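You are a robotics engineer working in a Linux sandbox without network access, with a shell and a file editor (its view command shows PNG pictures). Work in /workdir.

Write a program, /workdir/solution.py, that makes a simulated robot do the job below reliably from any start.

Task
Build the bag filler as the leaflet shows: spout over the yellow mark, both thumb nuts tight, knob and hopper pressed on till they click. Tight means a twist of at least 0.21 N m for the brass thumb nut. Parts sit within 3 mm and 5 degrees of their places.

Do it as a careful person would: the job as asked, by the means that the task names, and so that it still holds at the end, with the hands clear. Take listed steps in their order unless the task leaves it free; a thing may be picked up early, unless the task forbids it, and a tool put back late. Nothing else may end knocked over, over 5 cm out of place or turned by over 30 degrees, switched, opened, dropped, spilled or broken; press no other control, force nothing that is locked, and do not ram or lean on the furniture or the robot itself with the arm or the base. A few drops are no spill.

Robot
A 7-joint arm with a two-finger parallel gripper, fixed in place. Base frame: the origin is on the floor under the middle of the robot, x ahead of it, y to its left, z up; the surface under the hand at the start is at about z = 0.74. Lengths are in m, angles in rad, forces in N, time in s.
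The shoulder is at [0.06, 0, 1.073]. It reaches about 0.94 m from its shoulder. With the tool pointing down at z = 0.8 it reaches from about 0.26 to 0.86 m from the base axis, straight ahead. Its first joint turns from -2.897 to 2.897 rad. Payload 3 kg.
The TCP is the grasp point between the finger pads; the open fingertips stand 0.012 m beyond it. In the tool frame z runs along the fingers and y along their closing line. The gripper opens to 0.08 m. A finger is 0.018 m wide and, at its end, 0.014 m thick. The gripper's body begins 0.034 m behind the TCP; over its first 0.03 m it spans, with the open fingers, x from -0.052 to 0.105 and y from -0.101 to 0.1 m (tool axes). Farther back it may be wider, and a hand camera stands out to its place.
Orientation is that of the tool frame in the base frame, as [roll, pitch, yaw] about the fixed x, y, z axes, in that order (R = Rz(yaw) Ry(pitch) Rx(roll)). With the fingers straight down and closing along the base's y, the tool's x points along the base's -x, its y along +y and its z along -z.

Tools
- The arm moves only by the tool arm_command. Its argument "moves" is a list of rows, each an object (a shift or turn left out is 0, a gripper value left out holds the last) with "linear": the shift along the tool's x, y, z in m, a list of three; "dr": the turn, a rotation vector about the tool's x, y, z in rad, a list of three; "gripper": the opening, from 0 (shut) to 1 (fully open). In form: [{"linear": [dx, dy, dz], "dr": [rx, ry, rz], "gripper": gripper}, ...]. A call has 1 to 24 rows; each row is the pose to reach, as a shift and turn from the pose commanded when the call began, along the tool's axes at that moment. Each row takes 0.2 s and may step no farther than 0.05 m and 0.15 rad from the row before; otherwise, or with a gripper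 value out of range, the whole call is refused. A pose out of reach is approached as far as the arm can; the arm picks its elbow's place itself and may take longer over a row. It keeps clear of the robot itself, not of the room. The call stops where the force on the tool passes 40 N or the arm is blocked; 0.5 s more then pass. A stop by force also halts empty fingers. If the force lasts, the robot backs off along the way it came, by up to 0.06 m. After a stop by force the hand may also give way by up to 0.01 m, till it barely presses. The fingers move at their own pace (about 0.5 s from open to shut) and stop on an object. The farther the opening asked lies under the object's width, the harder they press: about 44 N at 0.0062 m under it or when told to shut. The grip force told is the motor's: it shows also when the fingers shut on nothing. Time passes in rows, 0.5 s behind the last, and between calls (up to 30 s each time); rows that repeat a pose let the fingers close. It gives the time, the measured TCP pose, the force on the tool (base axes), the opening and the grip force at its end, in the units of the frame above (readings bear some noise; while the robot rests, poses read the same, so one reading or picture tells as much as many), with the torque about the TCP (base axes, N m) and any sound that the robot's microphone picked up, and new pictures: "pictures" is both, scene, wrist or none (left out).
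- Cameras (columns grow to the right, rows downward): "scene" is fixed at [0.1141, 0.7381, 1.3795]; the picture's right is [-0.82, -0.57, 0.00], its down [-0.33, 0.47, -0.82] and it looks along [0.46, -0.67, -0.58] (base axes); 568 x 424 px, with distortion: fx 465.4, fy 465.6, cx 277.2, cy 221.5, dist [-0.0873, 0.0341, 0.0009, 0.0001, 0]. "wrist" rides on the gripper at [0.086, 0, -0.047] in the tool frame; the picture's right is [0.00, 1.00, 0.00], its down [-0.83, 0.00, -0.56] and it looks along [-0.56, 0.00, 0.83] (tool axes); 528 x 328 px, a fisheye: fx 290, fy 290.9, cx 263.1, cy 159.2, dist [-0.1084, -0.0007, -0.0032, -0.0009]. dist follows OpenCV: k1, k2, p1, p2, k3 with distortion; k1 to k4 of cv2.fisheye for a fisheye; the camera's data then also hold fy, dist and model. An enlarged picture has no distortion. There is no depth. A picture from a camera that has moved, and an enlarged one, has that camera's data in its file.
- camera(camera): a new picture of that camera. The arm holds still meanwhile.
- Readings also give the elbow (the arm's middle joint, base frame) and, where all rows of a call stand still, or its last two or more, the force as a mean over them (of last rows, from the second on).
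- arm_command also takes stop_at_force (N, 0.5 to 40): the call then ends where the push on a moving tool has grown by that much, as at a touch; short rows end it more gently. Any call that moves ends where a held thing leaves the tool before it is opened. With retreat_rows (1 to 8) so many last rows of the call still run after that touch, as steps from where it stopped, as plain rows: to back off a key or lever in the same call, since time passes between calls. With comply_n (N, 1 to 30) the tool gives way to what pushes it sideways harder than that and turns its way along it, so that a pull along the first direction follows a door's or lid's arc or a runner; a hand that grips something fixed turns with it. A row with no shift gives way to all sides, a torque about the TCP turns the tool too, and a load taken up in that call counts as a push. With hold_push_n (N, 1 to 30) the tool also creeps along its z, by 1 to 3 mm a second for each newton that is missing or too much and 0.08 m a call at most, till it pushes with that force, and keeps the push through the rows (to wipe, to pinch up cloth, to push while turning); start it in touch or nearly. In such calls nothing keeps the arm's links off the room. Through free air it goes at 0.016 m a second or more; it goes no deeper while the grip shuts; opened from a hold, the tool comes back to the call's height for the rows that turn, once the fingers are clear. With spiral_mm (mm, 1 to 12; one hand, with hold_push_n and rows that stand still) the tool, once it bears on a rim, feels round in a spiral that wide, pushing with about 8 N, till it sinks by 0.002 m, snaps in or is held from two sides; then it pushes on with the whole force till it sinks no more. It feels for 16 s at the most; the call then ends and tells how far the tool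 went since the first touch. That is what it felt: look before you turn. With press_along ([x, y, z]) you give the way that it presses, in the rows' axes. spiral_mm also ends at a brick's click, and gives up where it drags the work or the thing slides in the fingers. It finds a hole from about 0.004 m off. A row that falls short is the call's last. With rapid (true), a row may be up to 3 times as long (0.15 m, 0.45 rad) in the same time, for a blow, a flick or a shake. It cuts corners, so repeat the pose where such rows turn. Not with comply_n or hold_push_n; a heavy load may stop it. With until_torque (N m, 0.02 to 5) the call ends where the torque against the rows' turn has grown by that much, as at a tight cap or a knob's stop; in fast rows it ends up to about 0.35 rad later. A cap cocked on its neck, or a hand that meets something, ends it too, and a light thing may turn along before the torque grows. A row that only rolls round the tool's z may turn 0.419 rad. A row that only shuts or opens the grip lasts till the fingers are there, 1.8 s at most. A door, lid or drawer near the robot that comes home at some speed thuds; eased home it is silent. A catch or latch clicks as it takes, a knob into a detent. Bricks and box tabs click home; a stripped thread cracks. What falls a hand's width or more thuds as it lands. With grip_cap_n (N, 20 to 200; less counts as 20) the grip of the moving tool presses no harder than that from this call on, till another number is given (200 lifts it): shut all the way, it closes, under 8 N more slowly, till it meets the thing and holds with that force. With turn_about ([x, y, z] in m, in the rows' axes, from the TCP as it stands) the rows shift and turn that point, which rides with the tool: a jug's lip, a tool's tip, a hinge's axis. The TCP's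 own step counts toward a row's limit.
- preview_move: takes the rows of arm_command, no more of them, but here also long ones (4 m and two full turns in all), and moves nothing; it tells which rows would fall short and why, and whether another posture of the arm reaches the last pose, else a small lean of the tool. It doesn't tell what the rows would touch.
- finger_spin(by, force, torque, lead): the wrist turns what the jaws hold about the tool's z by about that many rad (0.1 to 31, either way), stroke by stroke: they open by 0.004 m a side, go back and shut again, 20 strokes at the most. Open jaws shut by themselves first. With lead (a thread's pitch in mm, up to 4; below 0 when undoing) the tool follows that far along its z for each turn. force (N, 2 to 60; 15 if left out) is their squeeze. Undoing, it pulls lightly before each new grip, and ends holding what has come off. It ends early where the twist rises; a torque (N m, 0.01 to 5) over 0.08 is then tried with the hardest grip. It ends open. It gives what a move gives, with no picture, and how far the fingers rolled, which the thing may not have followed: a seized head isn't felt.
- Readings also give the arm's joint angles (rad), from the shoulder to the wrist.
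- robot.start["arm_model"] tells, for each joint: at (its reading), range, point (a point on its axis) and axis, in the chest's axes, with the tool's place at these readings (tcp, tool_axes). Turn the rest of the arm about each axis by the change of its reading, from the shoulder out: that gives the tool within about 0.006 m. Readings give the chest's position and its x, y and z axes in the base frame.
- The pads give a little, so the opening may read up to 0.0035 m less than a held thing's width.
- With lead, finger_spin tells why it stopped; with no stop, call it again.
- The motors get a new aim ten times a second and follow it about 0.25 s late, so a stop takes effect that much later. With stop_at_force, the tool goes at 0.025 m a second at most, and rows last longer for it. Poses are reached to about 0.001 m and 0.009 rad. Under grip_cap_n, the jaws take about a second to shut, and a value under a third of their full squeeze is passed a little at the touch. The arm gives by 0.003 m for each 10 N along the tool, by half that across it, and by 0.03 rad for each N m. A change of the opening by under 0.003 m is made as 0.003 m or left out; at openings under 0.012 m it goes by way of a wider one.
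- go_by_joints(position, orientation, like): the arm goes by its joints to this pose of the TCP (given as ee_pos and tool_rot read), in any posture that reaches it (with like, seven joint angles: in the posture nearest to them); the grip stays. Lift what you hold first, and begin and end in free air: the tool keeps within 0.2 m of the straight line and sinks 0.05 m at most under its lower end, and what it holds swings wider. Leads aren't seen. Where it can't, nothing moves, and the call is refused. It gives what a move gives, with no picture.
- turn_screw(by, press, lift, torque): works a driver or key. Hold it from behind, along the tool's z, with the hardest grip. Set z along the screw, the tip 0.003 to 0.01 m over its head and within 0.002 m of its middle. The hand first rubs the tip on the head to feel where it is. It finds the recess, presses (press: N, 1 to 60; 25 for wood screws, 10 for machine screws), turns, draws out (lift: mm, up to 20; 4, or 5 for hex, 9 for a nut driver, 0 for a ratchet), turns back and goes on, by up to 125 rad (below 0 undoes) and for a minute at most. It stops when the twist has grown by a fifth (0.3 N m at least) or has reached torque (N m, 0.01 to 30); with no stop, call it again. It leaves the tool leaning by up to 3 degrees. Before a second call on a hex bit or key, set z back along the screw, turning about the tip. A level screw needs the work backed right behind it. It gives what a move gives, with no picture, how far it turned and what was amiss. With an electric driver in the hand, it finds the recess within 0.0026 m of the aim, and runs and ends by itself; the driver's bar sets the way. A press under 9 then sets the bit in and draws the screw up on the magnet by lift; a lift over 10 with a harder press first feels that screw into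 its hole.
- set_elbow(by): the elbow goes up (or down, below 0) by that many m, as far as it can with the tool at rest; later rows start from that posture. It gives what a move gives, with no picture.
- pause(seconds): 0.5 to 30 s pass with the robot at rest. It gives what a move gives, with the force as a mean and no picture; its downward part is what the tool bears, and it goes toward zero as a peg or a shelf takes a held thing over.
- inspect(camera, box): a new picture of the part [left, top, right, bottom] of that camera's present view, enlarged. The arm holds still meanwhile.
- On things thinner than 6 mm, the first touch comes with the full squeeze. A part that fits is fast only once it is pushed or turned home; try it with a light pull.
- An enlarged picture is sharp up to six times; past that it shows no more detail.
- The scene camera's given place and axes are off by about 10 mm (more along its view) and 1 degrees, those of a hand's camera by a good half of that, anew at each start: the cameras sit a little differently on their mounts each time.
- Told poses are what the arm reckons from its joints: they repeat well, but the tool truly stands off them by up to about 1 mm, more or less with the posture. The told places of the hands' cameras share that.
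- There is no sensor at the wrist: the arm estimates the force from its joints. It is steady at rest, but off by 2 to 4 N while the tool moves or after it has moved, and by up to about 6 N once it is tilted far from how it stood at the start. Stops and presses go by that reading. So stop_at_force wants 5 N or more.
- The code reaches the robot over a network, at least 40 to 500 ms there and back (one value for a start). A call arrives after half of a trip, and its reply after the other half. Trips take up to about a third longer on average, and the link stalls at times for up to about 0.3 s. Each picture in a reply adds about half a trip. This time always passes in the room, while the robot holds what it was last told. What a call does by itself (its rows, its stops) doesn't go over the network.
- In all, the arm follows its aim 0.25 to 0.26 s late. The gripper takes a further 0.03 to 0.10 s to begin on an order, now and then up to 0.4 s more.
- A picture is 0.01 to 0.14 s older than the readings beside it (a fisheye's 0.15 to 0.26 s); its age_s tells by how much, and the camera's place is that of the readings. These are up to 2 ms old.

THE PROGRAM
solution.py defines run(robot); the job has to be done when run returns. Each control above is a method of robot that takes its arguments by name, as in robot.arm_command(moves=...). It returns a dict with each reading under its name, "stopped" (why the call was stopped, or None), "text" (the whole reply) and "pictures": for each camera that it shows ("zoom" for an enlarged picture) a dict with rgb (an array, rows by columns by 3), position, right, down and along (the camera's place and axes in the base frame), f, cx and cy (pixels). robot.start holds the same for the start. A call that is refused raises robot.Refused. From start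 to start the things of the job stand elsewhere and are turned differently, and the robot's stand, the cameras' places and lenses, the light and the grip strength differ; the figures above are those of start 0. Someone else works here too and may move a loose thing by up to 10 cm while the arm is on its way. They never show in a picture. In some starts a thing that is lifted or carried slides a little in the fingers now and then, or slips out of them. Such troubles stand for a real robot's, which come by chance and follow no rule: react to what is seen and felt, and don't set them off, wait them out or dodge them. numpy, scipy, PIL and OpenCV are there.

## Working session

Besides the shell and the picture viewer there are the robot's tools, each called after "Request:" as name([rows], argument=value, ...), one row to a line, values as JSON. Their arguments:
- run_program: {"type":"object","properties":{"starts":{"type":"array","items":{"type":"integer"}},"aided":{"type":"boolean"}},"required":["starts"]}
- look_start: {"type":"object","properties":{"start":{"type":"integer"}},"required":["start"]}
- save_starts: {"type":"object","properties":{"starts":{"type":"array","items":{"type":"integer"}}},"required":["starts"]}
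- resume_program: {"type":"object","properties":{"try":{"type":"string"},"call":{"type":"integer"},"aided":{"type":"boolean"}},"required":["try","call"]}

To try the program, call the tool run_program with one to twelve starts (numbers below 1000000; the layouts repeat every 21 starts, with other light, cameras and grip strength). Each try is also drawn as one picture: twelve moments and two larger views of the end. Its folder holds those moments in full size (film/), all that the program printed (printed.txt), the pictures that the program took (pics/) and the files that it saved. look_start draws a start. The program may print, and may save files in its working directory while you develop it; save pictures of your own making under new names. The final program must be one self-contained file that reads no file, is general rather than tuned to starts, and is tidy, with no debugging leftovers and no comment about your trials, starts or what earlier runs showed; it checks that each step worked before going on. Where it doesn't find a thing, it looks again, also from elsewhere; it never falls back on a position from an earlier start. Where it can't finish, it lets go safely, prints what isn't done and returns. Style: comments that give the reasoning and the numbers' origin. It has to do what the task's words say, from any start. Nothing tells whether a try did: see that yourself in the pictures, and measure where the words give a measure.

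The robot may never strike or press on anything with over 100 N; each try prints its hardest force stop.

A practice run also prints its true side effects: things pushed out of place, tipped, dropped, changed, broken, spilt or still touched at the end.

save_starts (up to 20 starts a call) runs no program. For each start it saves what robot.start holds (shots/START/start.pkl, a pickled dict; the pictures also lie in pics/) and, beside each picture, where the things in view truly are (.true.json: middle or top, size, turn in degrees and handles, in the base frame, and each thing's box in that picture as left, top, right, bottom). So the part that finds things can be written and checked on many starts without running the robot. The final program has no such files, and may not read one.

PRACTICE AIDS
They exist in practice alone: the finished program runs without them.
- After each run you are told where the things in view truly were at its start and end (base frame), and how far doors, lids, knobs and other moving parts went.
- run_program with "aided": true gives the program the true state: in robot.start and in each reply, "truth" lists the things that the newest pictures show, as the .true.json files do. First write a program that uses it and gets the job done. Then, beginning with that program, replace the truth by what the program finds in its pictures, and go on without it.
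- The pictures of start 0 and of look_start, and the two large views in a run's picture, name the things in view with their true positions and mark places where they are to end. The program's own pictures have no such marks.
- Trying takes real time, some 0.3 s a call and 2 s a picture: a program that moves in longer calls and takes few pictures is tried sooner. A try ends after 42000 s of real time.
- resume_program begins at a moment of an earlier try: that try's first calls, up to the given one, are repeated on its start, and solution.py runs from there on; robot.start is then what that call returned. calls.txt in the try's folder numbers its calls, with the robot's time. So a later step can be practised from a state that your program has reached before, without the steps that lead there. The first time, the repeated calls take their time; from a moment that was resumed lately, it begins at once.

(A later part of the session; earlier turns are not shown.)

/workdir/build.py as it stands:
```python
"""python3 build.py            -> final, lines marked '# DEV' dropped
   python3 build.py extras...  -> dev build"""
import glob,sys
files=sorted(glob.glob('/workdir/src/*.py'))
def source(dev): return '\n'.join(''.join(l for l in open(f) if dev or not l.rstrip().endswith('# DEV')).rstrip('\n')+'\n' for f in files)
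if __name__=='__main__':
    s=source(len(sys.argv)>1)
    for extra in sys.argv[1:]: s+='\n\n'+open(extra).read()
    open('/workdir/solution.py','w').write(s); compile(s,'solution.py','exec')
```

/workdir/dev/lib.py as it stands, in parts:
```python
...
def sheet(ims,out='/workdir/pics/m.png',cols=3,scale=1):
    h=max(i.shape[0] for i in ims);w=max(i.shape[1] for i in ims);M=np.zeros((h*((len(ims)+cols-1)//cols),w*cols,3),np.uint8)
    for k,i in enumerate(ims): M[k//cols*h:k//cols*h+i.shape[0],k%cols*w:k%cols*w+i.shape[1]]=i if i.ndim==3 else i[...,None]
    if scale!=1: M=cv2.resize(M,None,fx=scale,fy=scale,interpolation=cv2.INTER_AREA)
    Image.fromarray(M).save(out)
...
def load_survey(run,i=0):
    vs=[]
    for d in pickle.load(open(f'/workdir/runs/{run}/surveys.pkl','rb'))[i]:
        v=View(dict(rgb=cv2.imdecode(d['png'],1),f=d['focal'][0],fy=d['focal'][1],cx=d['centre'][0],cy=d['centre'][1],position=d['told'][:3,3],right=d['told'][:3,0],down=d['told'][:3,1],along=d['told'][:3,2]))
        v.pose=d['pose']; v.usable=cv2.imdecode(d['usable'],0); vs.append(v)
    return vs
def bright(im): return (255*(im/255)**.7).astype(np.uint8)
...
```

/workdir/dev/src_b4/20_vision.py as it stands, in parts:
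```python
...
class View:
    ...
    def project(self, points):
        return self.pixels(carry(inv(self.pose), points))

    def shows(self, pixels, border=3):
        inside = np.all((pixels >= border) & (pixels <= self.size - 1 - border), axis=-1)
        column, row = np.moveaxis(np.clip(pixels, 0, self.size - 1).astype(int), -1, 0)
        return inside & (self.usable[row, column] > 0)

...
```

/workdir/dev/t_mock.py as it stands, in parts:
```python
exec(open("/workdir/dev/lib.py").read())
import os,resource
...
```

```bash
cd /workdir && sed -n '/^INJ nut/,$p' runs/019_start106/log.txt | cut -c1-250 | head -60; echo ======; sed -n '/^INJ lid/,$p' runs/019_start110/log.txt | cut -c1-200 | head -16;  echo ======; sed -n '/^INJ hopper/,$p' runs/019_start115/log.txt | cut -c1-250 | head -20; echo =====; sed -n '/^INJ nut/,$p' runs/019_start119/log.txt | cut -c1-250 | head -8; echo ====; sed -n '/^INJ nut/,$p' runs/019_start121/log.txt | cut -c1-250 | head -5;  echo ====; grep -B7 -A1 "was stopped" runs/019_start108/log.txt | cut -c1-250
```

```text
INJ nut at [601.8 161.8 935.4] from base 97.3
     > 616 arm_command heard: thud
Trouble with the nut: the nut slipped out of the fingers.
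SURVEY call 664 sim 1425 cpu 474 real 5399 [-4.9 -0.4 -6.4 2.7 -5.1 -4.2] hop[366 -256 779]r1.7 lid[462 -95 756]r1.8 nut[723 157 748]r1.6 kno[346 149 756]r1.8 bas[574 255 828]r0.0 lon[575 355 801]r1.5 lon[574 155 801]r1.1 bed[575 255 857]r1.4 spo[575
NUT call 664 sim 1425 cpu 474 real 5399
   plan 0.00764 [0.0 -0.0] 0 603 [0.0 0.0 17.0] 0 #178
   look base [-0.4 1.2 -1.8 -0.0 0.0 -1.1] 0.915 #179
   host [-0.1 0.3 -0.0 -0.0 -0.0 1.3] #180
   hover [0.1 -0.3 -4.6] 0.671 0.74 0 #181
Trouble with the nut: the fingers did not get round the nut.
     > 701 go_by_joints 
SURVEY call 725 sim 1566 cpu 513 real 5773 [-4.9 -0.4 -6.4 2.7 -5.1 -4.2] hop[366 -256 779]r1.7 lid[462 -95 756]r1.8 nut[723 157 748]r1.6 kno[346 150 756]r1.8 bas[575 255 828]r0.0 lon[575 355 801]r1.5 lon[574 155 801]r1.1 bed[575 255 857]r1.4 spo[575
NUT call 725 sim 1566 cpu 513 real 5773
   plan 0.0225 [0.0 0.0] 0 603 [0.0 0.0 17.0] 0 #182
   look base [-0.4 1.4 -2.4 -0.0 0.0 -3.4] 0.912 #183
   host [0.0 0.0 -0.0 -0.0 -0.0 0.2] #184
   hover [-0.3 0.4 -4.8] 0.716 0.74 0 #185
   grip 28.9 38.9 [-0.8 1.6 0.6] [0.6 -0.3 0.2 1.6 -0.0 -0.4] #186
   first [-0.9 0.1 4.8 -0.0 5.7 -0.0] 0.577 4.96 #189
   slide [0.0 -0.0 0.3 -0.0 0.4 0.0] 0.619 0.302 #192
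     > 747 arm_command stopped in row 3: FORCE
   down [0.4 0.2 -1.7] [-0.5 1.9 -0.4] #192
   look nut [4.9 -2.5 -2.7 -0.0 0.0 -0.0] 0.407 #193
   look nut [6.7 8.9 -1.4 -0.0 -0.0 -0.0] 0.429 #194
   caught [4.1 -2.0 -3.9 67.8 112.8 0.0] 0.347 #195
Trouble with the nut: the nut is not on its seat.
SURVEY call 797 sim 1723 cpu 629 real 6561 [-4.9 -0.4 -6.4 2.7 -5.1 -4.2] hop[366 -256 779]r1.7 lid[462 -95 756]r1.8 kno[346 149 756]r1.8 bas[575 255 828]r0.0 lon[575 355 801]r1.5 lon[574 155 801]r1.1 bed[575 255 857]r1.4 spo[575 295 837]r1.2 sho[575
NUT call 797 sim 1723 cpu 629 real 6561
Trouble with the nut: no nut is to be seen.
SURVEY call 844 sim 1834 cpu 727 real 7067 [-4.9 -0.4 -6.4 2.7 -5.1 -4.2] hop[366 -256 779]r1.7 lid[462 -95 756]r1.8 kno[346 150 756]r1.8 bas[575 255 828]r0.0 lon[575 355 801]r1.5 lon[574 155 801]r1.1 bed[575 255 857]r1.4 spo[575 295 837]r1.2 sho[575
NUT call 844 sim 1834 cpu 727 real 7067
Trouble with the nut: no nut is to be seen.
     > 871 go_by_joints 
SURVEY call 893 sim 1953 cpu 832 real 7530 [-4.9 -0.4 -6.4 2.7 -5.1 -4.2] hop[366 -257 779]r1.8 lid[462 -95 756]r1.8 kno[346 149 756]r1.8 bas[575 255 828]r0.0 lon[575 355 801]r1.5 lon[574 155 801]r1.1 bed[575 255 857]r1.4 spo[575 295 837]r1.2 sho[575
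NUT call 893 sim 1953 cpu 832 real 7530
Trouble with the nut: no nut is to be seen.
     > 934 go_by_joints 
SURVEY call 938 sim 2063 cpu 927 real 7899 [-4.9 -0.4 -6.4 2.7 -5.1 -4.2] hop[366 -256 779]r1.7 lid[462 -95 756]r1.8 nut[573 268 763]L90r0.9 kno[346 149 756]r1.8 bas[575 255 828]r0.0 lon[575 355 801]r1.5 lon[574 155 801]r1.1 bed[575 255 857]r1.4 spo[
NUT call 938 sim 2063 cpu 927 real 7899
Trouble with the nut: there is no way to grip the nut.
SURVEY call 985 sim 2176 cpu 1045 real 8311 [-4.9 -0.4 -6.4 2.7 -5.1 -4.2] hop[366 -256 779]r1.7 lid[462 -95 756]r1.8 kno[346 149 756]r1.8 bas[575 255 828]r0.0 lon[575 355 801]r1.5 lon[574 155 801]r1.1 bed[575 255 857]r1.4 spo[575 295 837]r1.2 sho[57
NUT call 985 sim 2176 cpu 1045 real 8311
Trouble with the nut: no nut is to be seen.
Not done: nut, knob, hopper, lid.
END real 8369
======
INJ lid at [543.7 142.2 990.7] from base 69.1
     > 689 arm_command heard: thud
Trouble with the lid: the lid slipped out of the fingers.
SURVEY call 736 sim 1536 cpu 442 real 6285 [1.6 -1.6 -9.0 -0.1 5.3 1.3] lid[284 278 771]r1.2 bas[572 205 828]r0.0 lon[571 305 801]r1.4 lon[573 105 801]r1.5 bed[572 206 857]r1.4 spo[571 245 837]r1.6 sh
LID call 736 sim 1536 cpu 442 real 6285
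   plan 0.0179 [-0.0 -0.0] 0 282 [-0.0 -0.0 27.0] 0 #183
   look hopper [0.2 -0.2 0.4 0.0 0.0 0.0] 0.919 #184
   host [0.0 -0.1 0.0 0.0 0.0 -0.0] #185
   hover [0.2 -0.6 1.0] 0.626 0.755 0 #186
     > 747 arm_command stopped in row 5: FORCE
   grip 0 28.4 [-0.1 -1.8 5.5] [0.1 -0.2 -1.4 0.4 0.0 1.4] #187
Trouble with the lid: what the fingers felt was not the lid.
     > 791 go_by_joints 
SURVEY call 795 sim 1669 cpu 482 real 6737 [1.6 -1.6 -9.0 -0.1 5.3 1.3] lid[288 284 771]r1.1 bas[572 205 828]r0.0 lon[571 305 801]r1.4 lon[573 105 801]r1.5 bed[572 206 857]r1.4 spo[571 245 837]r1.6 sh
LID call 795 sim 1669 cpu 482 real 6737
   plan 0.000473 [-0.0 -0.0] 0 289 [0.0 -0.0 27.0] 0 #187
======
INJ hopper at [622.1 168.1 932.9] from base 60.9
Trouble with the hopper: the hopper slipped out of the fingers.
SURVEY call 673 sim 1416 cpu 421 real 5869 [3.9 -1.6 3.6 3.1 -2.2 -3.8] lid[493 -183 756]r1.8 bas[574 206 828]r0.0 lon[574 306 801]r1.4 lon[575 106 801]r1.6 bed[574 205 857]r1.4 spo[574 245 837]r1.7 sho[574 306 872]r1.6 sho[575 106 872]r1.4 sli[556 2
HOPPER call 673 sim 1416 cpu 421 real 5869
Trouble with the hopper: no hopper is to be seen.
     > 718 go_by_joints 
SURVEY call 722 sim 1531 cpu 549 real 6449 [3.9 -1.6 3.6 3.1 -2.2 -3.8] lid[493 -183 756]r1.8 bas[574 206 828]r0.0 lon[574 306 801]r1.4 lon[575 106 801]r1.6 bed[574 205 857]r1.4 spo[574 245 837]r1.7 sho[574 306 872]r1.6 sho[575 106 872]r1.4 sli[556 2
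HOPPER call 722 sim 1531 cpu 549 real 6449
Trouble with the hopper: no hopper is to be seen.
SURVEY call 769 sim 1644 cpu 597 real 6870 [3.9 -1.6 3.6 3.1 -2.2 -3.8] hop[637 159 783]L80r1.3 lid[493 -183 756]r1.8 bas[574 206 828]r0.0 lon[574 306 801]r1.4 lon[575 106 801]r1.6 bed[574 205 857]r1.4 spo[574 245 837]r1.7 sho[574 306 872]r1.6 sho[57
HOPPER call 769 sim 1644 cpu 597 real 6870
   aside hopper [333.5 344.7] [44.9 -1.1 -35.0] 79.9 0 0 2.19 #202
     > 772 arm_command out of reach, approached as far as the arm can: row 4 (row 4: the arm is stretched; short by 0.003 m and 0.07 rad)
     > 773 arm_command out of reach, approached as far as the arm can: row 2 (row 2: the arm is stretched; short by 0.008 m and 0.122 rad)
     > 774 arm_command out of reach, approached as far as the arm can: row 2 (row 2: the arm is stretched; short by 0.006 m and 0.105 rad)
Trouble with the hopper: the arm was stopped on its way.
     > 799 go_by_joints 
SURVEY call 819 sim 1768 cpu 716 real 7321 [3.9 -1.6 3.6 3.1 -2.2 -3.8] lid[493 -183 756]r1.8 bas[574 206 828]r0.0 lon[574 306 801]r1.4 lon[575 106 801]r1.6 bed[574 205 857]r1.4 spo[574 245 837]r1.7 sho[574 306 872]r1.6 sho[575 106 872]r1.4 sli[556 2
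HOPPER call 819 sim 1768 cpu 716 real 7321
Trouble with the hopper: no hopper is to be seen.
=====
INJ nut at [382.9 657.5 922.7] from base 99.9
     > 542 arm_command heard: thud
Trouble with the nut: the nut slipped out of the fingers.
     > 570 go_by_joints 
SURVEY call 592 sim 1129 cpu 416 real 3861 [-0.5 -5.4 -5.5 0.0 -5.0 -4.5] hop[763 475 779]r1.6 lid[661 256 756]r1.8 nut[349 420 748]r1.7 nut[386 663 755]L90r1.1 kno[514 565 756]r1.7 bas[397 559 828]r0.0 lon[325 628 801]r1.5 lon[470 490 801]r1.5 bed[3
NUT call 592 sim 1129 cpu 416 real 3861
Trouble with the nut: there is no way to grip the nut.
SURVEY call 640 sim 1235 cpu 503 real 4247 [-0.5 -5.4 -5.5 0.0 -5.0 -4.5] hop[763 475 779]r1.7 lid[661 256 756]r1.8 nut[349 421 748]r1.7 kno[514 565 756]r1.7 bas[397 559 828]r0.0 lon[325 628 801]r1.5 lon[470 490 801]r1.5 bed[397 559 857]r1.4 spo[368 
====
INJ nut at [253.6 473.5 933.9] from base 16.3
Trouble with the nut: the nut slipped out of the fingers.
SURVEY call 489 sim 1024 cpu 279 real 3880 [-10.0 -1.9 -10.2 12.1 4.6 -9.7] hop[586 471 779]r1.7 lid[438 268 756]r1.8 nut[235 474 893]r1.5 kno[339 711 756]r1.7 bas[237 474 828]r0.0 lon[290 559 801]r1.5 lon[184 389 801]r1.4 bed[238 474 857]r1.5 spo[25
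NUT call 489 sim 1024 cpu 279 real 3880
Trouble with the nut: there is no way to grip the nut.
====
SHORT SLEEVE call 441 sim 941 cpu 304 real 3006
   plan 3.86 [20.0 -70.0] 0 702 [-5.9 0.0 27.0] 0 #84
     > 444 arm_command out of reach, approached as far as the arm can: row 2 (row 2: joint 5, 6 at its end (1 is at the shoulder); short by 0.004 m and 0.087 rad)
     > 445 arm_command out of reach, approached as far as the arm can: row 1 (row 1: joint 5, 6 at its end (1 is at the shoulder); short by 0.024 m and 0.0 rad)
     > 446 arm_command out of reach, approached as far as the arm can: row 1 (row 1: joint 5, 6 at its end (1 is at the shoulder); short by 0.001 m and 0.14 rad)
     > 447 arm_command out of reach, approached as far as the arm can: row 1 (row 1: joint 5, 6 at its end (1 is at the shoulder); short by 0.022 m and 0.0 rad)
     > 448 arm_command out of reach, approached as far as the arm can: row 1 (row 1: joint 5, 6 at its end (1 is at the shoulder); short by 0.001 m and 0.105 rad)
Trouble with the short sleeve: the arm was stopped on its way.
     > 449 arm_command out of reach, approached as far as the arm can: row 1 (row 1: joint 5, 6 at its end (1 is at the shoulder); short by 0.033 m and 0.0 rad)
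```

```bash
cd /workdir && cat > /tmp/v1.py <<'EOF'
exec(open('/workdir/dev/lib.py').read())
ims=[]
for s,P in ((105,(0.602,0.213,0.762)),(110,(0.284,0.286,0.756)),(115,(0.637,0.158,0.782)),(119,(0.386,0.664,0.755)),(121,(0.236,0.475,0.893)),(106,(0.575,0.156,0.904))):
    vs=load_survey(f'019_start{s}',-1); P=np.array(P)
    c=[v for v in vs[-8:] if v.shows(v.project(P),30)]
    for v in (c+c+c)[::2][:3] if len(c)>3 else (c+c+c)[:3]:
        u=v.project(P).astype(int); im=cv2.getRectSubPix(bright(v.rgb),(170,170),tuple(map(float,u))); im=cv2.resize(im,(220,220),interpolation=cv2.INTER_CUBIC); cv2.putText(im,str(s),(3,14),0,.5,(255,0,0)); ims.append(im)
sheet(ims,cols=6)
EOF
python3 /tmp/v1.py
```

```text
(no output)
```

View /workdir/pics/m.png

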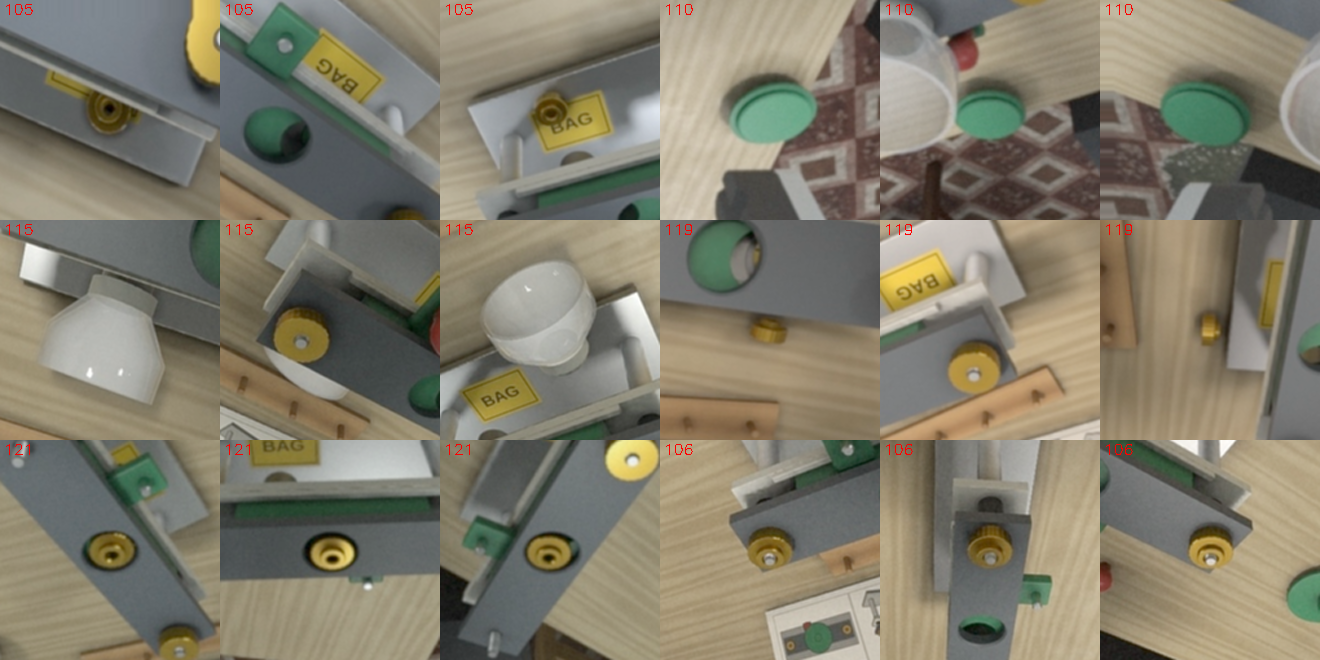

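```bash
cd /workdir; ls; wc -l src/*.py; cat build.py; cat dev/ed.py
```

```text
ana.py
build.py
dev
mont.py
pics
runs
shots
solution.py
src
start0
   113 src/00_head.py
   197 src/10_shapes.py
   244 src/20_vision.py
   320 src/30_survey.py
   208 src/40_arm.py
   214 src/50_plan.py
   273 src/60_job.py
   460 src/70_mount.py
  2029 total
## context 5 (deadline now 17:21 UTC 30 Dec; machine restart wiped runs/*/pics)
dev build logs to runs/*/log.txt; dev/ed.py rep(); dev/t_fall.py = mock with fallen parts; rough_pick added
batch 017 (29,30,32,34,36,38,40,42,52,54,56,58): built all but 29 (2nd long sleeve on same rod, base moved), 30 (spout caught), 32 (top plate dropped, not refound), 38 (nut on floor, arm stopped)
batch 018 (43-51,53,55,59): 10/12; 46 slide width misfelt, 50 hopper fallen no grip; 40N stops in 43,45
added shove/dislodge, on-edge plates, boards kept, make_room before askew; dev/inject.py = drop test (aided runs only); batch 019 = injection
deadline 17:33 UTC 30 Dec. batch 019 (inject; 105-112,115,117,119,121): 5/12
"""python3 build.py            -> final, lines marked '# DEV' dropped
   python3 build.py extras...  -> dev build"""
import glob,sys
files=sorted(glob.glob('/workdir/src/*.py'))
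def source(dev): return '\n'.join(''.join(l for l in open(f) if dev or not l.rstrip().endswith('# DEV')).rstrip('\n')+'\n' for f in files)
if __name__=='__main__':
    s=source(len(sys.argv)>1)
    for extra in sys.argv[1:]: s+='\n\n'+open(extra).read()
    open('/workdir/solution.py','w').write(s); compile(s,'solution.py','exec')
def rep(f,a,b):
    import glob
    f=glob.glob(f'/workdir/src/{f}*')[0] if '/' not in f else f
    s=open(f).read(); assert s.count(a)==1,(f,a,s.count(a)); open(f,'w').write(s.replace(a,b))
```

```bash
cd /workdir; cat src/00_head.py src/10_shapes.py
```

```text
"""Builds the bag filler in the order of its leaflet.

The hand camera is first calibrated on the frame of the yellow mark. A survey from above gives
the rough places of the parts and a height map of all that the hand has to keep clear of. Each
part is then measured from near by, picked, measured again in the fingers, set on with a force
guard, and looked at in its place before the next one is fetched.

Frames: poses are 4x4 matrices. A part's origin is the middle of its underside, z up. The base's
x runs through its rods, with the mark on the -x side; the leaflet looks at it from -y.
Lengths are in m unless a name or comment says mm.
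"""
import copy
import itertools
from collections import namedtuple

import cv2
import numpy as np
from scipy import ndimage
from scipy.optimize import least_squares
from scipy.spatial import cKDTree
from scipy.spatial.transform import Rotation

MM = 0.001
TABLE = 0.74


# ---------------------------------------------------------------------------------------------
# Poses
# ---------------------------------------------------------------------------------------------

def pose(position=(0, 0, 0), rotation=np.eye(3)):
    matrix = np.eye(4)
    matrix[:3, :3] = rotation
    matrix[:3, 3] = position
    return matrix


def shift(x=0.0, y=0.0, z=0.0):
    return pose((x, y, z))


def turn(x=0.0, y=0.0, z=0.0):
    """A turn by this rotation vector."""
    return pose(rotation=Rotation.from_rotvec([x, y, z]).as_matrix())


def nudge(six):
    """Shift and rotation vector as a pose; also takes a stack of them."""
    six = np.asarray(six, float)
    matrix = np.zeros(six.shape[:-1] + (4, 4))
    matrix[..., :3, :3] = Rotation.from_rotvec(six[..., 3:]).as_matrix()
    matrix[..., :3, 3] = six[..., :3]
    matrix[..., 3, 3] = 1
    return matrix


def as_six(matrix):
    return np.r_[matrix[:3, 3], Rotation.from_matrix(matrix[:3, :3]).as_rotvec()]


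inv = np.linalg.inv


def carry(matrix, points):
    """Points of a frame, told in the frame that its pose is given in."""
    return np.asarray(points) @ matrix[:3, :3].T + matrix[:3, 3]


def lifted(matrix, height):
    return shift(z=height) @ matrix


def level(x, y, z, yaw=0.0):
    return shift(x, y, z) @ turn(z=yaw)


def backed_off(tool, height):
    """The tool drawn back along its own axis till it has risen by this much."""
    return tool @ shift(z=height / tool[2, 2])


def yaw_of(matrix):
    """Heading of the frame's x, read off its y so that a pitch does not matter."""
    return np.arctan2(-matrix[0, 1], matrix[1, 1])


def pitch_of(tool):
    return np.arctan2(tool[2, 0], -tool[2, 2])


def wrap(angle):
    return (angle + np.pi) % (2 * np.pi) - np.pi


def unit(vectors):
    return vectors / (np.linalg.norm(vectors, axis=-1, keepdims=True) + 1e-12)


def apart(a, b):
    """Level distance between two poses."""
    return np.linalg.norm(a[:2, 3] - b[:2, 3])


def hand_pose(position, yaw, pitch=0.0):
    """Fingers down, the camera behind them as seen along yaw; pitch > 0 lifts the camera."""
    return level(*position, yaw) @ turn(y=pitch) @ turn(y=np.pi)


def line(start, end, step=0.045):
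    """Poses on the straight way, at most a step and 0.14 rad apart (rows may be 0.05 m, 0.15 rad)."""
    six = as_six(inv(start) @ end)
    count = int(max(np.linalg.norm(six[:3]) / step, np.linalg.norm(six[3:]) / 0.14)) + 1
    return list(start @ nudge(six * np.arange(1, count + 1)[:, None] / count))

# ---------------------------------------------------------------------------------------------
# Shapes. All sizes are in mm, measured on enlarged pictures of the parts.
# Each piece tells its edges (points and directions) as seen from an eye, its inside and its surface.
# ---------------------------------------------------------------------------------------------

def circle(radius, z, centre):
    angles = np.linspace(0, 2 * np.pi, int(np.clip(radius / MM * 3, 32, 90)), endpoint=False)
    c, s = np.cos(angles), np.sin(angles)
    return np.c_[radius * c, radius * s, z + 0 * c] + centre, np.c_[-s, c, 0 * c]


def segment(a, b):
    count = int(np.clip(np.linalg.norm(b - a) / (3 * MM), 2, 40))
    share = (np.arange(count)[:, None] + 0.5) / count
    return a + share * (b - a), np.tile(unit(b - a), (count, 1))


class Turned:
    """A body of revolution: its outline as (radius, height), and the circles that show as edges."""

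    def __init__(self, outline, circles, at=(0, 0), rounded=False):
        self.outline = np.array(outline, float).reshape(-1, 2) * MM
        self.centre = np.array([*at, 0.0]) * MM
        self.rounded = rounded
        self.circles = [circle(r * MM, z * MM, self.centre) for r, z in circles]

    def edges(self, eye):
        found = list(self.circles)
        eye = eye - self.centre
        towards = np.arctan2(eye[1], eye[0])
        last = None
        for a, b in zip(self.outline[:-1], self.outline[1:]):
            # The silhouette lies where the surface normal is square to the line of sight.
            outward, upward = unit(np.array([b[1] - a[1], a[0] - b[0]]))
            cosine = (outward * a[0] + upward * (a[1] - eye[2])) / (outward * np.hypot(*eye[:2]) + 1e-9)
            if abs(cosine) < 1 and b[1] - a[1] > MM:
                for angle in towards + np.array([-1, 1]) * np.arccos(cosine):
                    ends = [np.array([r * np.cos(angle), r * np.sin(angle), z]) + self.centre for r, z in (a, b)]
                    found.append(segment(*ends))
            if self.rounded and last is not None:
                # Between two bands it runs along their common circle.
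                points, directions = circle(*a, self.centre)
                facing = directions[:, 1] * np.cos(towards) - directions[:, 0] * np.sin(towards)
                between = (facing - last) * (facing - cosine) < 0
                found.append((points[between], directions[between]))
            last = cosine
        return found

    def holds(self, points, margin):
        points = points - self.centre
        radii, heights = self.outline.T
        z = points[..., 2]
        return ((np.hypot(points[..., 0], points[..., 1]) < np.interp(z, heights, radii) + margin)
                & (z > heights[0] - margin) & (z < heights[-1] + margin))

    def cloud(self):
        if not len(self.outline):
            return np.zeros((0, 3))
        radii, heights = self.outline.T
        rings = [(np.interp(z, heights, radii), z) for z in np.r_[heights, np.arange(heights[0], heights[-1], 0.012)]]
        rings += [(r, heights[-1]) for r in np.arange(0, radii[-1], 0.008)]
        return np.vstack([circle(r, z, self.centre)[0][::2] for r, z in rings])


class Block:
    """A box, or with no height a printed rectangle. Only its level edges are sharp enough to use."""

    def __init__(self, x, y, z, underside=True, bore=(0, 0)):
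        self.low, self.high = np.array([x, y, z], float).T * MM
        self.bore_x, self.bore_radius = np.array(bore) * MM
        self.lines = []
        for height in {self.high[2], self.low[2] if underside else self.high[2]}:
            corners = np.array([[x[i] * MM, y[j] * MM, height] for i, j in ((0, 0), (1, 0), (1, 1), (0, 1))])
            self.lines += [segment(corners[k - 1], corners[k]) for k in range(4)]

    def edges(self, eye):
        return self.lines

    def holds(self, points, margin):
        return (np.all((points > self.low - margin) & (points < self.high + margin), axis=-1)
                & (np.hypot(points[..., 0] - self.bore_x, points[..., 1]) >= self.bore_radius))

    def cloud(self):
        axes = [np.linspace(a, b, int((b - a) / 0.008) + 2) for a, b in zip(self.low, self.high)]
        return np.stack(np.meshgrid(*axes), -1).reshape(-1, 3)


def hole(radius, z, x=0):
    return Turned([], [(radius, z)], (x, 0))


class Shape:
    def __init__(self, *pieces):
        self.pieces = pieces
        self.clouds = {piece: cloud for piece in pieces if len(cloud := piece.cloud())}
        self.solids = [(piece, cloud.min(0), cloud.max(0)) for piece, cloud in self.clouds.items()]
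        self.cloud = np.vstack(list(self.clouds.values()))   # for the clearance checks
        self.low, self.high = self.cloud.min(0), self.cloud.max(0)
        self.height = self.high[2]
        self.middle = (self.low + self.high) / 2
        self.corners = np.array(list(itertools.product(*zip(self.low, self.high))))

    def grown(self, margin):
        return self.corners + np.sign(self.corners - self.middle) * margin

    def holds(self, points, margin=0.0):
        return np.any([piece.holds(points, margin) for piece, _, _ in self.solids], axis=0)

    def hides(self, points, eye):
        """Which points lie behind the shape; the margin lets grazing lines of sight pass."""
        hidden = np.zeros(len(points), bool)
        rays = unit(eye - points) + 1e-12
        for piece, low, high in self.solids:
            bounds = (np.array([low, high])[:, None] - points) / rays
            enter = np.maximum(bounds.min(0).max(1), 0.7 * MM)
            leave = np.minimum(bounds.max(0).min(1), np.linalg.norm(eye - points, axis=1))
            near = (enter < leave) & ~hidden
            steps = enter[near, None] + (leave - enter)[near, None] * np.linspace(0, 1, 24) ** 1.5
            hidden[near] = piece.holds(points[near, None] + rays[near, None] * steps[..., None], -0.25 * MM).any(1)
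        return hidden

    def edges(self, eye):
        points, directions = map(np.vstack, zip(*(e for piece in self.pieces for e in piece.edges(eye))))
        seen = ~self.hides(points, eye)
        return points[seen], directions[seen]


ROD_X = 100 * MM
MARK_X = -40 * MM          # the mark and the spout's hole
PIN = (25.5 * MM, -43 * MM)
BASE_TOP = 14 * MM
ROD_TOP = 174 * MM
MARK_ON_BASE = shift(MARK_X, 0, BASE_TOP)
THREAD_PITCH = 1.25 * MM   # M8


def mark_lines(x, z):
    """The two sides of the mark's black line, and the mark's own edge."""
    return [Block((x - a, x + a), (-b, b), (z, z)) for a, b in ((30.5, 20.5), (31.6, 21.6), (35, 25))]


def rod(x):
    return Turned([(4, 14), (4, 171.5), (3, 174)], [(3, 174)], (x, 0))


def sleeve(height):
    return Shape(Turned([(10, 0), (10, height)], [(10, 0), (4.55, 0), (9.9, height), (4.55, height)]))


SHAPES = {
    "leaflet": Shape(Block((-210, 210), (0, 297), (0, 0))),
    "mark": Shape(*mark_lines(0, 0)),
    "base": Shape(Block((-125, 125), (-50, 50), (2, 14)), rod(-100), rod(100), *mark_lines(-40, 14)),
    "long sleeve": sleeve(95),
    "short sleeve": sleeve(27),
    "bed": Shape(Block((-118, 118), (-28, 28), (0, 10), bore=(-40, 19.5)),
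                 Block((-84, 84), (23, 28), (9, 16), False), Block((-84, 84), (-28, -23), (9, 16), False),
                 hole(4.75, 10, -100), hole(4.75, 10, 100), hole(21.2, 10, -40)),
    "spout": Shape(Turned([(15, 0), (17, 35.5), (20.5, 39.5)], [(15, 0), (20.4, 39.5), (16.4, 39.5)])),
    "slide": Shape(Block((-69, 69), (-22, 22), (0, 26)), Block((12, 39), (-56, -21), (10, 20), False),
                   hole(16, 26, -20), Turned([(4, 20), (4, 31), (3, 32)], [(4, 31), (3, 32)], (25.5, -43))),
    "top plate": Shape(Block((-118, 118), (-26, 26), (0, 10), bore=(0, 19)),
                       hole(4.75, 10, -100), hole(4.75, 10, 100), hole(19, 8.3)),
    "nut": Shape(Turned([(9, 0), (9, 4.9), (14.6, 5), (14.6, 16)],
                        [(4.3, 0), (9, 0), (14.6, 5), (14.5, 16), (4.3, 16)])),
    "knob": Shape(Turned([(9, 0), (9, 7), (12.3, 15), (13.4, 21), (12.4, 26.5), (7.5, 30.5), (0, 31.7)],
                         [(9, 0)], rounded=True)),
    "hopper": Shape(Turned([(18.7, 0), (18.7, 7.9), (24, 8), (24, 23), (45.5, 50), (45, 78)],
                           [(18.7, 0), (24, 8), (45, 78), (42, 78)])),
    "lid": Shape(Turned([(41, 0), (41, 5.9), (47, 6), (47, 9.9), (8, 10), (8, 19.9), (12, 20), (12, 32)],
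                        [(46.6, 6), (46.6, 10), (11.6, 20), (11.3, 31.7)])),
}


class Thing:
    """One part and where it is."""

    def __init__(self, kind, place):
        self.kind, self.shape, self.pose = kind, SHAPES[kind], place

    def points(self):
        return carry(self.pose, self.shape.cloud)

    def middle(self):
        return carry(self.pose, self.shape.middle)

    def foot(self):
        return self.points()[:, 2].min()

    def lean(self):
        """Degrees off upright; a sleeve is the same at both ends."""
        cosine = abs(self.pose[2, 2]) if "sleeve" in self.kind else self.pose[2, 2]
        return np.degrees(np.arccos(np.clip(cosine, -1, 1)))

    def hides(self, points, view):
        return self.shape.hides(carry(inv(self.pose), points), (inv(self.pose) @ view.pose)[:3, 3])
```

```bash
cd /workdir; cat src/20_vision.py
```

```text
# ---------------------------------------------------------------------------------------------
# Pictures, and fitting a shape to their edges
# ---------------------------------------------------------------------------------------------

class View:
    """A picture with its lens and the pose of its camera (x right, y down, z along)."""

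    DIRECTIONS = 12   # edge directions told apart by the coarse search

    def __init__(self, picture):
        self.rgb = np.asarray(picture["rgb"], np.uint8)
        self.size = np.array(self.rgb.shape[1::-1])
        self.focal = np.array([picture["f"], picture.get("fy", picture["f"])])
        self.centre = np.array([picture["cx"], picture["cy"]])
        self.fisheye = picture.get("model") == "fisheye"   # enlarged pictures have no distortion
        self.dist = np.asarray(picture.get("dist", ()), float)
        axes = np.column_stack([picture["right"], picture["down"], picture["along"]])
        self.told = pose(picture["position"], Rotation.from_matrix(axes).as_matrix())
        self.pose = self.told
        self.usable = np.ones(self.rgb.shape[:2], np.uint8)   # 0 where the hand is in the way
        self._slopes = self._planes = None

    def pixels(self, local):
        """Where points given in the camera's frame show."""
        flat = local[..., :2] / np.maximum(local[..., 2:], 1e-4)
        if self.fisheye:
            radius = np.linalg.norm(flat, axis=-1, keepdims=True) + 1e-9
            angle = np.arctan(radius)
            flat = flat / radius * angle * np.polyval([*self.dist[::-1], 1], np.minimum(angle, 1.3) ** 2)
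        return flat * self.focal + self.centre

    def project(self, points):
        return self.pixels(carry(inv(self.pose), points))

    def shows(self, pixels, border=3):
        inside = np.all((pixels >= border) & (pixels <= self.size - 1 - border), axis=-1)
        column, row = np.moveaxis(np.clip(pixels, 0, self.size - 1).astype(int), -1, 0)
        return inside & (self.usable[row, column] > 0)

    def hull(self, local):
        """The outline, in pixels, of points given in the camera's frame."""
        return cv2.convexHull(np.clip(self.pixels(local), -4000, 4000).astype(np.int32))

    def cropped(self, points):
        """The part of the view round these points."""
        pixels = self.project(points)
        low = np.clip(pixels.min(0) - 12, 0, self.size - 24).astype(int)
        high = np.clip(pixels.max(0) + 12, low + 24, self.size).astype(int)
        part = copy.copy(self)
        part.rgb, part.usable = (image[low[1]:high[1], low[0]:high[0]] for image in (self.rgb, self.usable))
        part.size, part.centre = high - low, self.centre - low
        return part

    def slopes(self):
        """Gradients of lightness and of two colour differences, as shares of the local lightness.

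        Colour counts extra: bare metal mirrors the wood's lightness, and shadows have no colour.
        """
        if self._slopes is None:
            red, green, blue = np.moveaxis(self.rgb.astype(np.float32), -1, 0)
            light = (red + green + blue) / 3
            local = cv2.GaussianBlur(light, (0, 0), 8) + 20
            layers = [cv2.GaussianBlur(layer, (0, 0), blur)
                      for layer, blur in ((light, 1.0), (red - green, 1.4), (green - blue, 1.4))]
            self._slopes = [np.dstack([cv2.Sobel(layer, cv2.CV_32F, *axis) / (8 * local) for layer in layers])
                            for axis in ((1, 0), (0, 1))]
        return self._slopes

    def planes(self):
        """For each direction, how surely (0 to 1) an edge with that normal runs through each pixel."""
        if self._planes is None:
            gx, gy = self.slopes()
            total = (gx * gx + gy * gy).sum(-1) + 1e-12
            strength = np.sqrt(total)
            sure = strength / (strength + FAINT_EDGE) * (strength > FAINT_EDGE / 3) * self.usable
            self._planes = []
            for angle in np.arange(self.DIRECTIONS) * np.pi / self.DIRECTIONS:
                share = ((gx * np.cos(angle) + gy * np.sin(angle)) ** 2).sum(-1) / total
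                self._planes.append((sure * share ** 4).astype(np.float32))
        return self._planes


FAINT_EDGE = 0.02   # change of lightness per pixel at a faint edge; wood grain stays under half of it
SOME_SUPPORT = 0.55   # share of its edges that a thing has to show: true fits have over 0.7, chance ones 0.4
CLEARLY_MORE = 0.12   # support by which a less likely pose has to beat the expected one


def sample(image, pixels):
    pixels = np.asarray(pixels, np.float32)
    grid = pixels if pixels.ndim == 3 else pixels[None]
    values = cv2.remap(image, grid[..., 0], grid[..., 1], cv2.INTER_LINEAR, borderMode=cv2.BORDER_REPLICATE)
    return values if pixels.ndim == 3 else values[0]


def outline(view, shape, place, others=()):
    """The shape's edge points that the view sees, and the edges' normals in the picture."""
    points, directions = shape.edges((inv(place) @ view.pose)[:3, 3])
    pixels = view.project(carry(place, points))
    along = unit(view.project(carry(place, points + directions * 1e-4)) - pixels)
    seen = view.shows(pixels)
    for other in others:
        seen[seen] = ~other.hides(carry(place, points[seen]), view)
    return points[seen], np.c_[-along[:, 1], along[:, 0]][seen]


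def search(views, shape, guess, spread, others, frame):
    """The pose within +-spread (shifts and turns in the frame's axes) that meets most edges.

    The range is halved again and again; cells are rated on edges widened by the cell's size in
    pixels, so the right cell never rates low, and only the best few hundred are kept.
    """
    tracks = []
    for view in views:
        points, normals = outline(view, shape, guess, others)
        if len(points):
            every = len(points) // 120 + 1
            bins = np.rint(np.arctan2(normals[:, 1], normals[:, 0]) / np.pi * View.DIRECTIONS).astype(int)
            tracks.append((view, points[::every], bins[::every] % View.DIRECTIONS))
    if not tracks:
        return guess

    def pixels(view, points, cells):
        local = inv(view.pose) @ frame @ nudge(cells) @ inv(frame) @ guess
        return view.pixels(points @ local[:, :3, :3].transpose(0, 2, 1) + local[:, None, :3, 3])

    probes = np.vstack([np.zeros(6), np.eye(6) * 1e-4])
    gain = np.max([np.abs(p[1:] - p[0]).max(2).mean(1) / 1e-4 for p in (pixels(v, q, probes) for v, q, _ in tracks)], 0)

    def rate(cells, slack):
        total = np.zeros(len(cells))
        for view, points, bins in tracks:
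            kernel = np.ones((2 * int(slack) + 1,) * 2, np.uint8)
            planes = np.array([cv2.dilate(plane, kernel) for plane in view.planes()])
            at = np.clip(np.rint(pixels(view, points, cells)), 0, view.size - 1).astype(int)
            total += planes[bins, at[..., 1], at[..., 0]].sum(1)
        return total

    cells, half = np.zeros((1, 6)), np.array(spread, float)
    while (half * gain).max() > 0.8:
        if len(cells) >= 3000:
            cells = cells[np.argsort(-rate(cells, np.linalg.norm(half * gain) + 0.5))[:400]]
        axis = np.argmax(half * gain)
        half[axis] /= 2
        step = np.eye(6)[axis] * half[axis]
        cells = np.vstack([cells - step, cells + step])
    return frame @ nudge(cells[np.argmax(rate(cells, 1))]) @ inv(frame) @ guess


def nearest_edges(view, pixels, normals, reach):
    """Offset along each normal to the strongest near edge, and how sure that edge is (0 to 1)."""
    offsets = np.arange(-reach - 0.5, reach + 0.51, 0.5)
    line = pixels[:, None] + offsets[:, None] * normals[:, None]
    along = np.c_[normals[:, 1], -normals[:, 0]][:, None]
    gx, gy = (sum(sample(g, line + side * along) for side in (-1.5, 0, 1.5)) / 3 for g in view.slopes())
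    strength = np.linalg.norm(gx * normals[:, None, :1] + gy * normals[:, None, 1:], axis=-1)
    whole = np.sqrt((gx * gx + gy * gy).sum(-1))
    before, here, after = strength[:, :-2], strength[:, 1:-1], strength[:, 2:]
    peaks = here * (here >= before) * (here > after) * (here > 0.85 * whole[:, 1:-1])
    best = np.argmax(peaks * np.exp(-(offsets[1:-1] / reach) ** 2), axis=1)
    rows = np.arange(len(best))
    a, b, c = before[rows, best], here[rows, best], after[rows, best]
    fine = np.clip((a - c) / (2 * np.minimum(a - 2 * b + c, -1e-9)), -0.5, 0.5)
    return offsets[1:-1][best] + 0.5 * fine, np.clip(peaks[rows, best] / FAINT_EDGE * 2 - 0.6, 0, 1)


def refine(views, shape, start, guess, sigma, others, frame):
    """Least-squares fit to the nearest edges, held to the guess within sigma.

    Returns the pose and its support: the share of the shape's visible edges that were found.
    """
    sigma = np.maximum(np.array(sigma, float), 1e-7)
    local = inv(frame) @ guess
    state = as_six(inv(frame) @ start @ inv(local))
    support = 0.0
    for reach in (5, 4, 3, 2.5, 2):
        probes = frame @ nudge(state + np.vstack([np.zeros(6), np.eye(6) * 1e-5])) @ local
        place = probes[0]
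        slopes, errors, sure = [], [], []
        for view in views:
            points, normals = outline(view, shape, place, others)
            if len(points):
                pixels = np.array([view.project(carry(probe, points)) for probe in probes])
                offset, found = nearest_edges(view, pixels[0], normals, reach)
                slopes.append(((pixels[1:] - pixels[0]) * normals).sum(-1).T / 1e-5)
                errors.append(offset)
                sure.append(found)
        if sum(map(len, errors)) < 12:
            return place, 0.0
        slopes, errors, sure = np.vstack(slopes), np.concatenate(errors), np.concatenate(sure)
        step = np.zeros(6)
        for _ in range(4):
            # Neighbouring edge points err alike, so each counts as if it were 2 pixels uncertain.
            weight = sure / (1 + ((errors - slopes @ step) / (0.4 * reach)) ** 2) / 2 ** 2
            step = np.linalg.solve(slopes.T * weight @ slopes + np.diag(sigma ** -2.0),
                                   slopes.T * weight @ errors - state / sigma ** 2)
        state = state + step
        support = float(np.mean(sure * (np.abs(errors - slopes @ step) < 1.6)))
    return frame @ nudge(state) @ local, support


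def fit(views, shape, guess, spread, sigma=None, others=(), frame=None):
    frame = guess if frame is None else frame
    margin = np.linalg.norm(spread[:3]) + np.linalg.norm(spread[3:]) * np.linalg.norm(shape.high - shape.low)
    views = [view.cropped(carry(guess, shape.grown(margin))) for view in views]
    start = search(views, shape, guess, spread, others, frame)
    return refine(views, shape, start, guess, spread if sigma is None else sigma, others, frame)


def spans(x=0.0, y=0.0, z=0.0, roll=0.0, pitch=0.0, yaw=0.0):
    """Ranges for a fit, from mm and degrees."""
    return np.r_[np.array([x, y, z]) * MM, np.radians([roll, pitch, yaw])]


def calibrate(views, base):
    """The true camera pose relative to the told one, and the base's pose, from views of the mark.

    The mark is first fitted in each view alone. Its corners then tie the views together.
    """
    mark = SHAPES["mark"]
    corners = mark.corners[::2]
    sightings = []
    for view in views:
        found, support = fit([view], mark, base @ MARK_ON_BASE, spans(25, 25, 16, yaw=5), spans(25, 25, 16, 3, 3, 5))
        if support > 0.6:
            sightings.append((view, view.project(carry(found, corners))))
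    if len(sightings) < 0.7 * len(views):
        return None

    def solution(x):
        return nudge(x[:6]), base @ level(x[6], x[7], 0, x[8])

    def errors(x):
        mount, place = solution(x)
        # Told poses scatter by about 0.2 mm, so errors are taken in that unit at the mark.
        misses = []
        for view, seen in sightings:
            local = carry(inv(view.told @ mount) @ place @ MARK_ON_BASE, corners)
            misses.append((view.pixels(local) - seen) * local[:, 2:] / view.focal / (0.2 * MM))
        return np.r_[np.ravel(misses), x[:3] / (5 * MM), x[3:6] / 0.015]

    result = least_squares(errors, np.zeros(9), loss="soft_l1", f_scale=2, x_scale=0.01)
    return solution(result.x) if np.median(np.abs(result.fun)) < 4 else None
```

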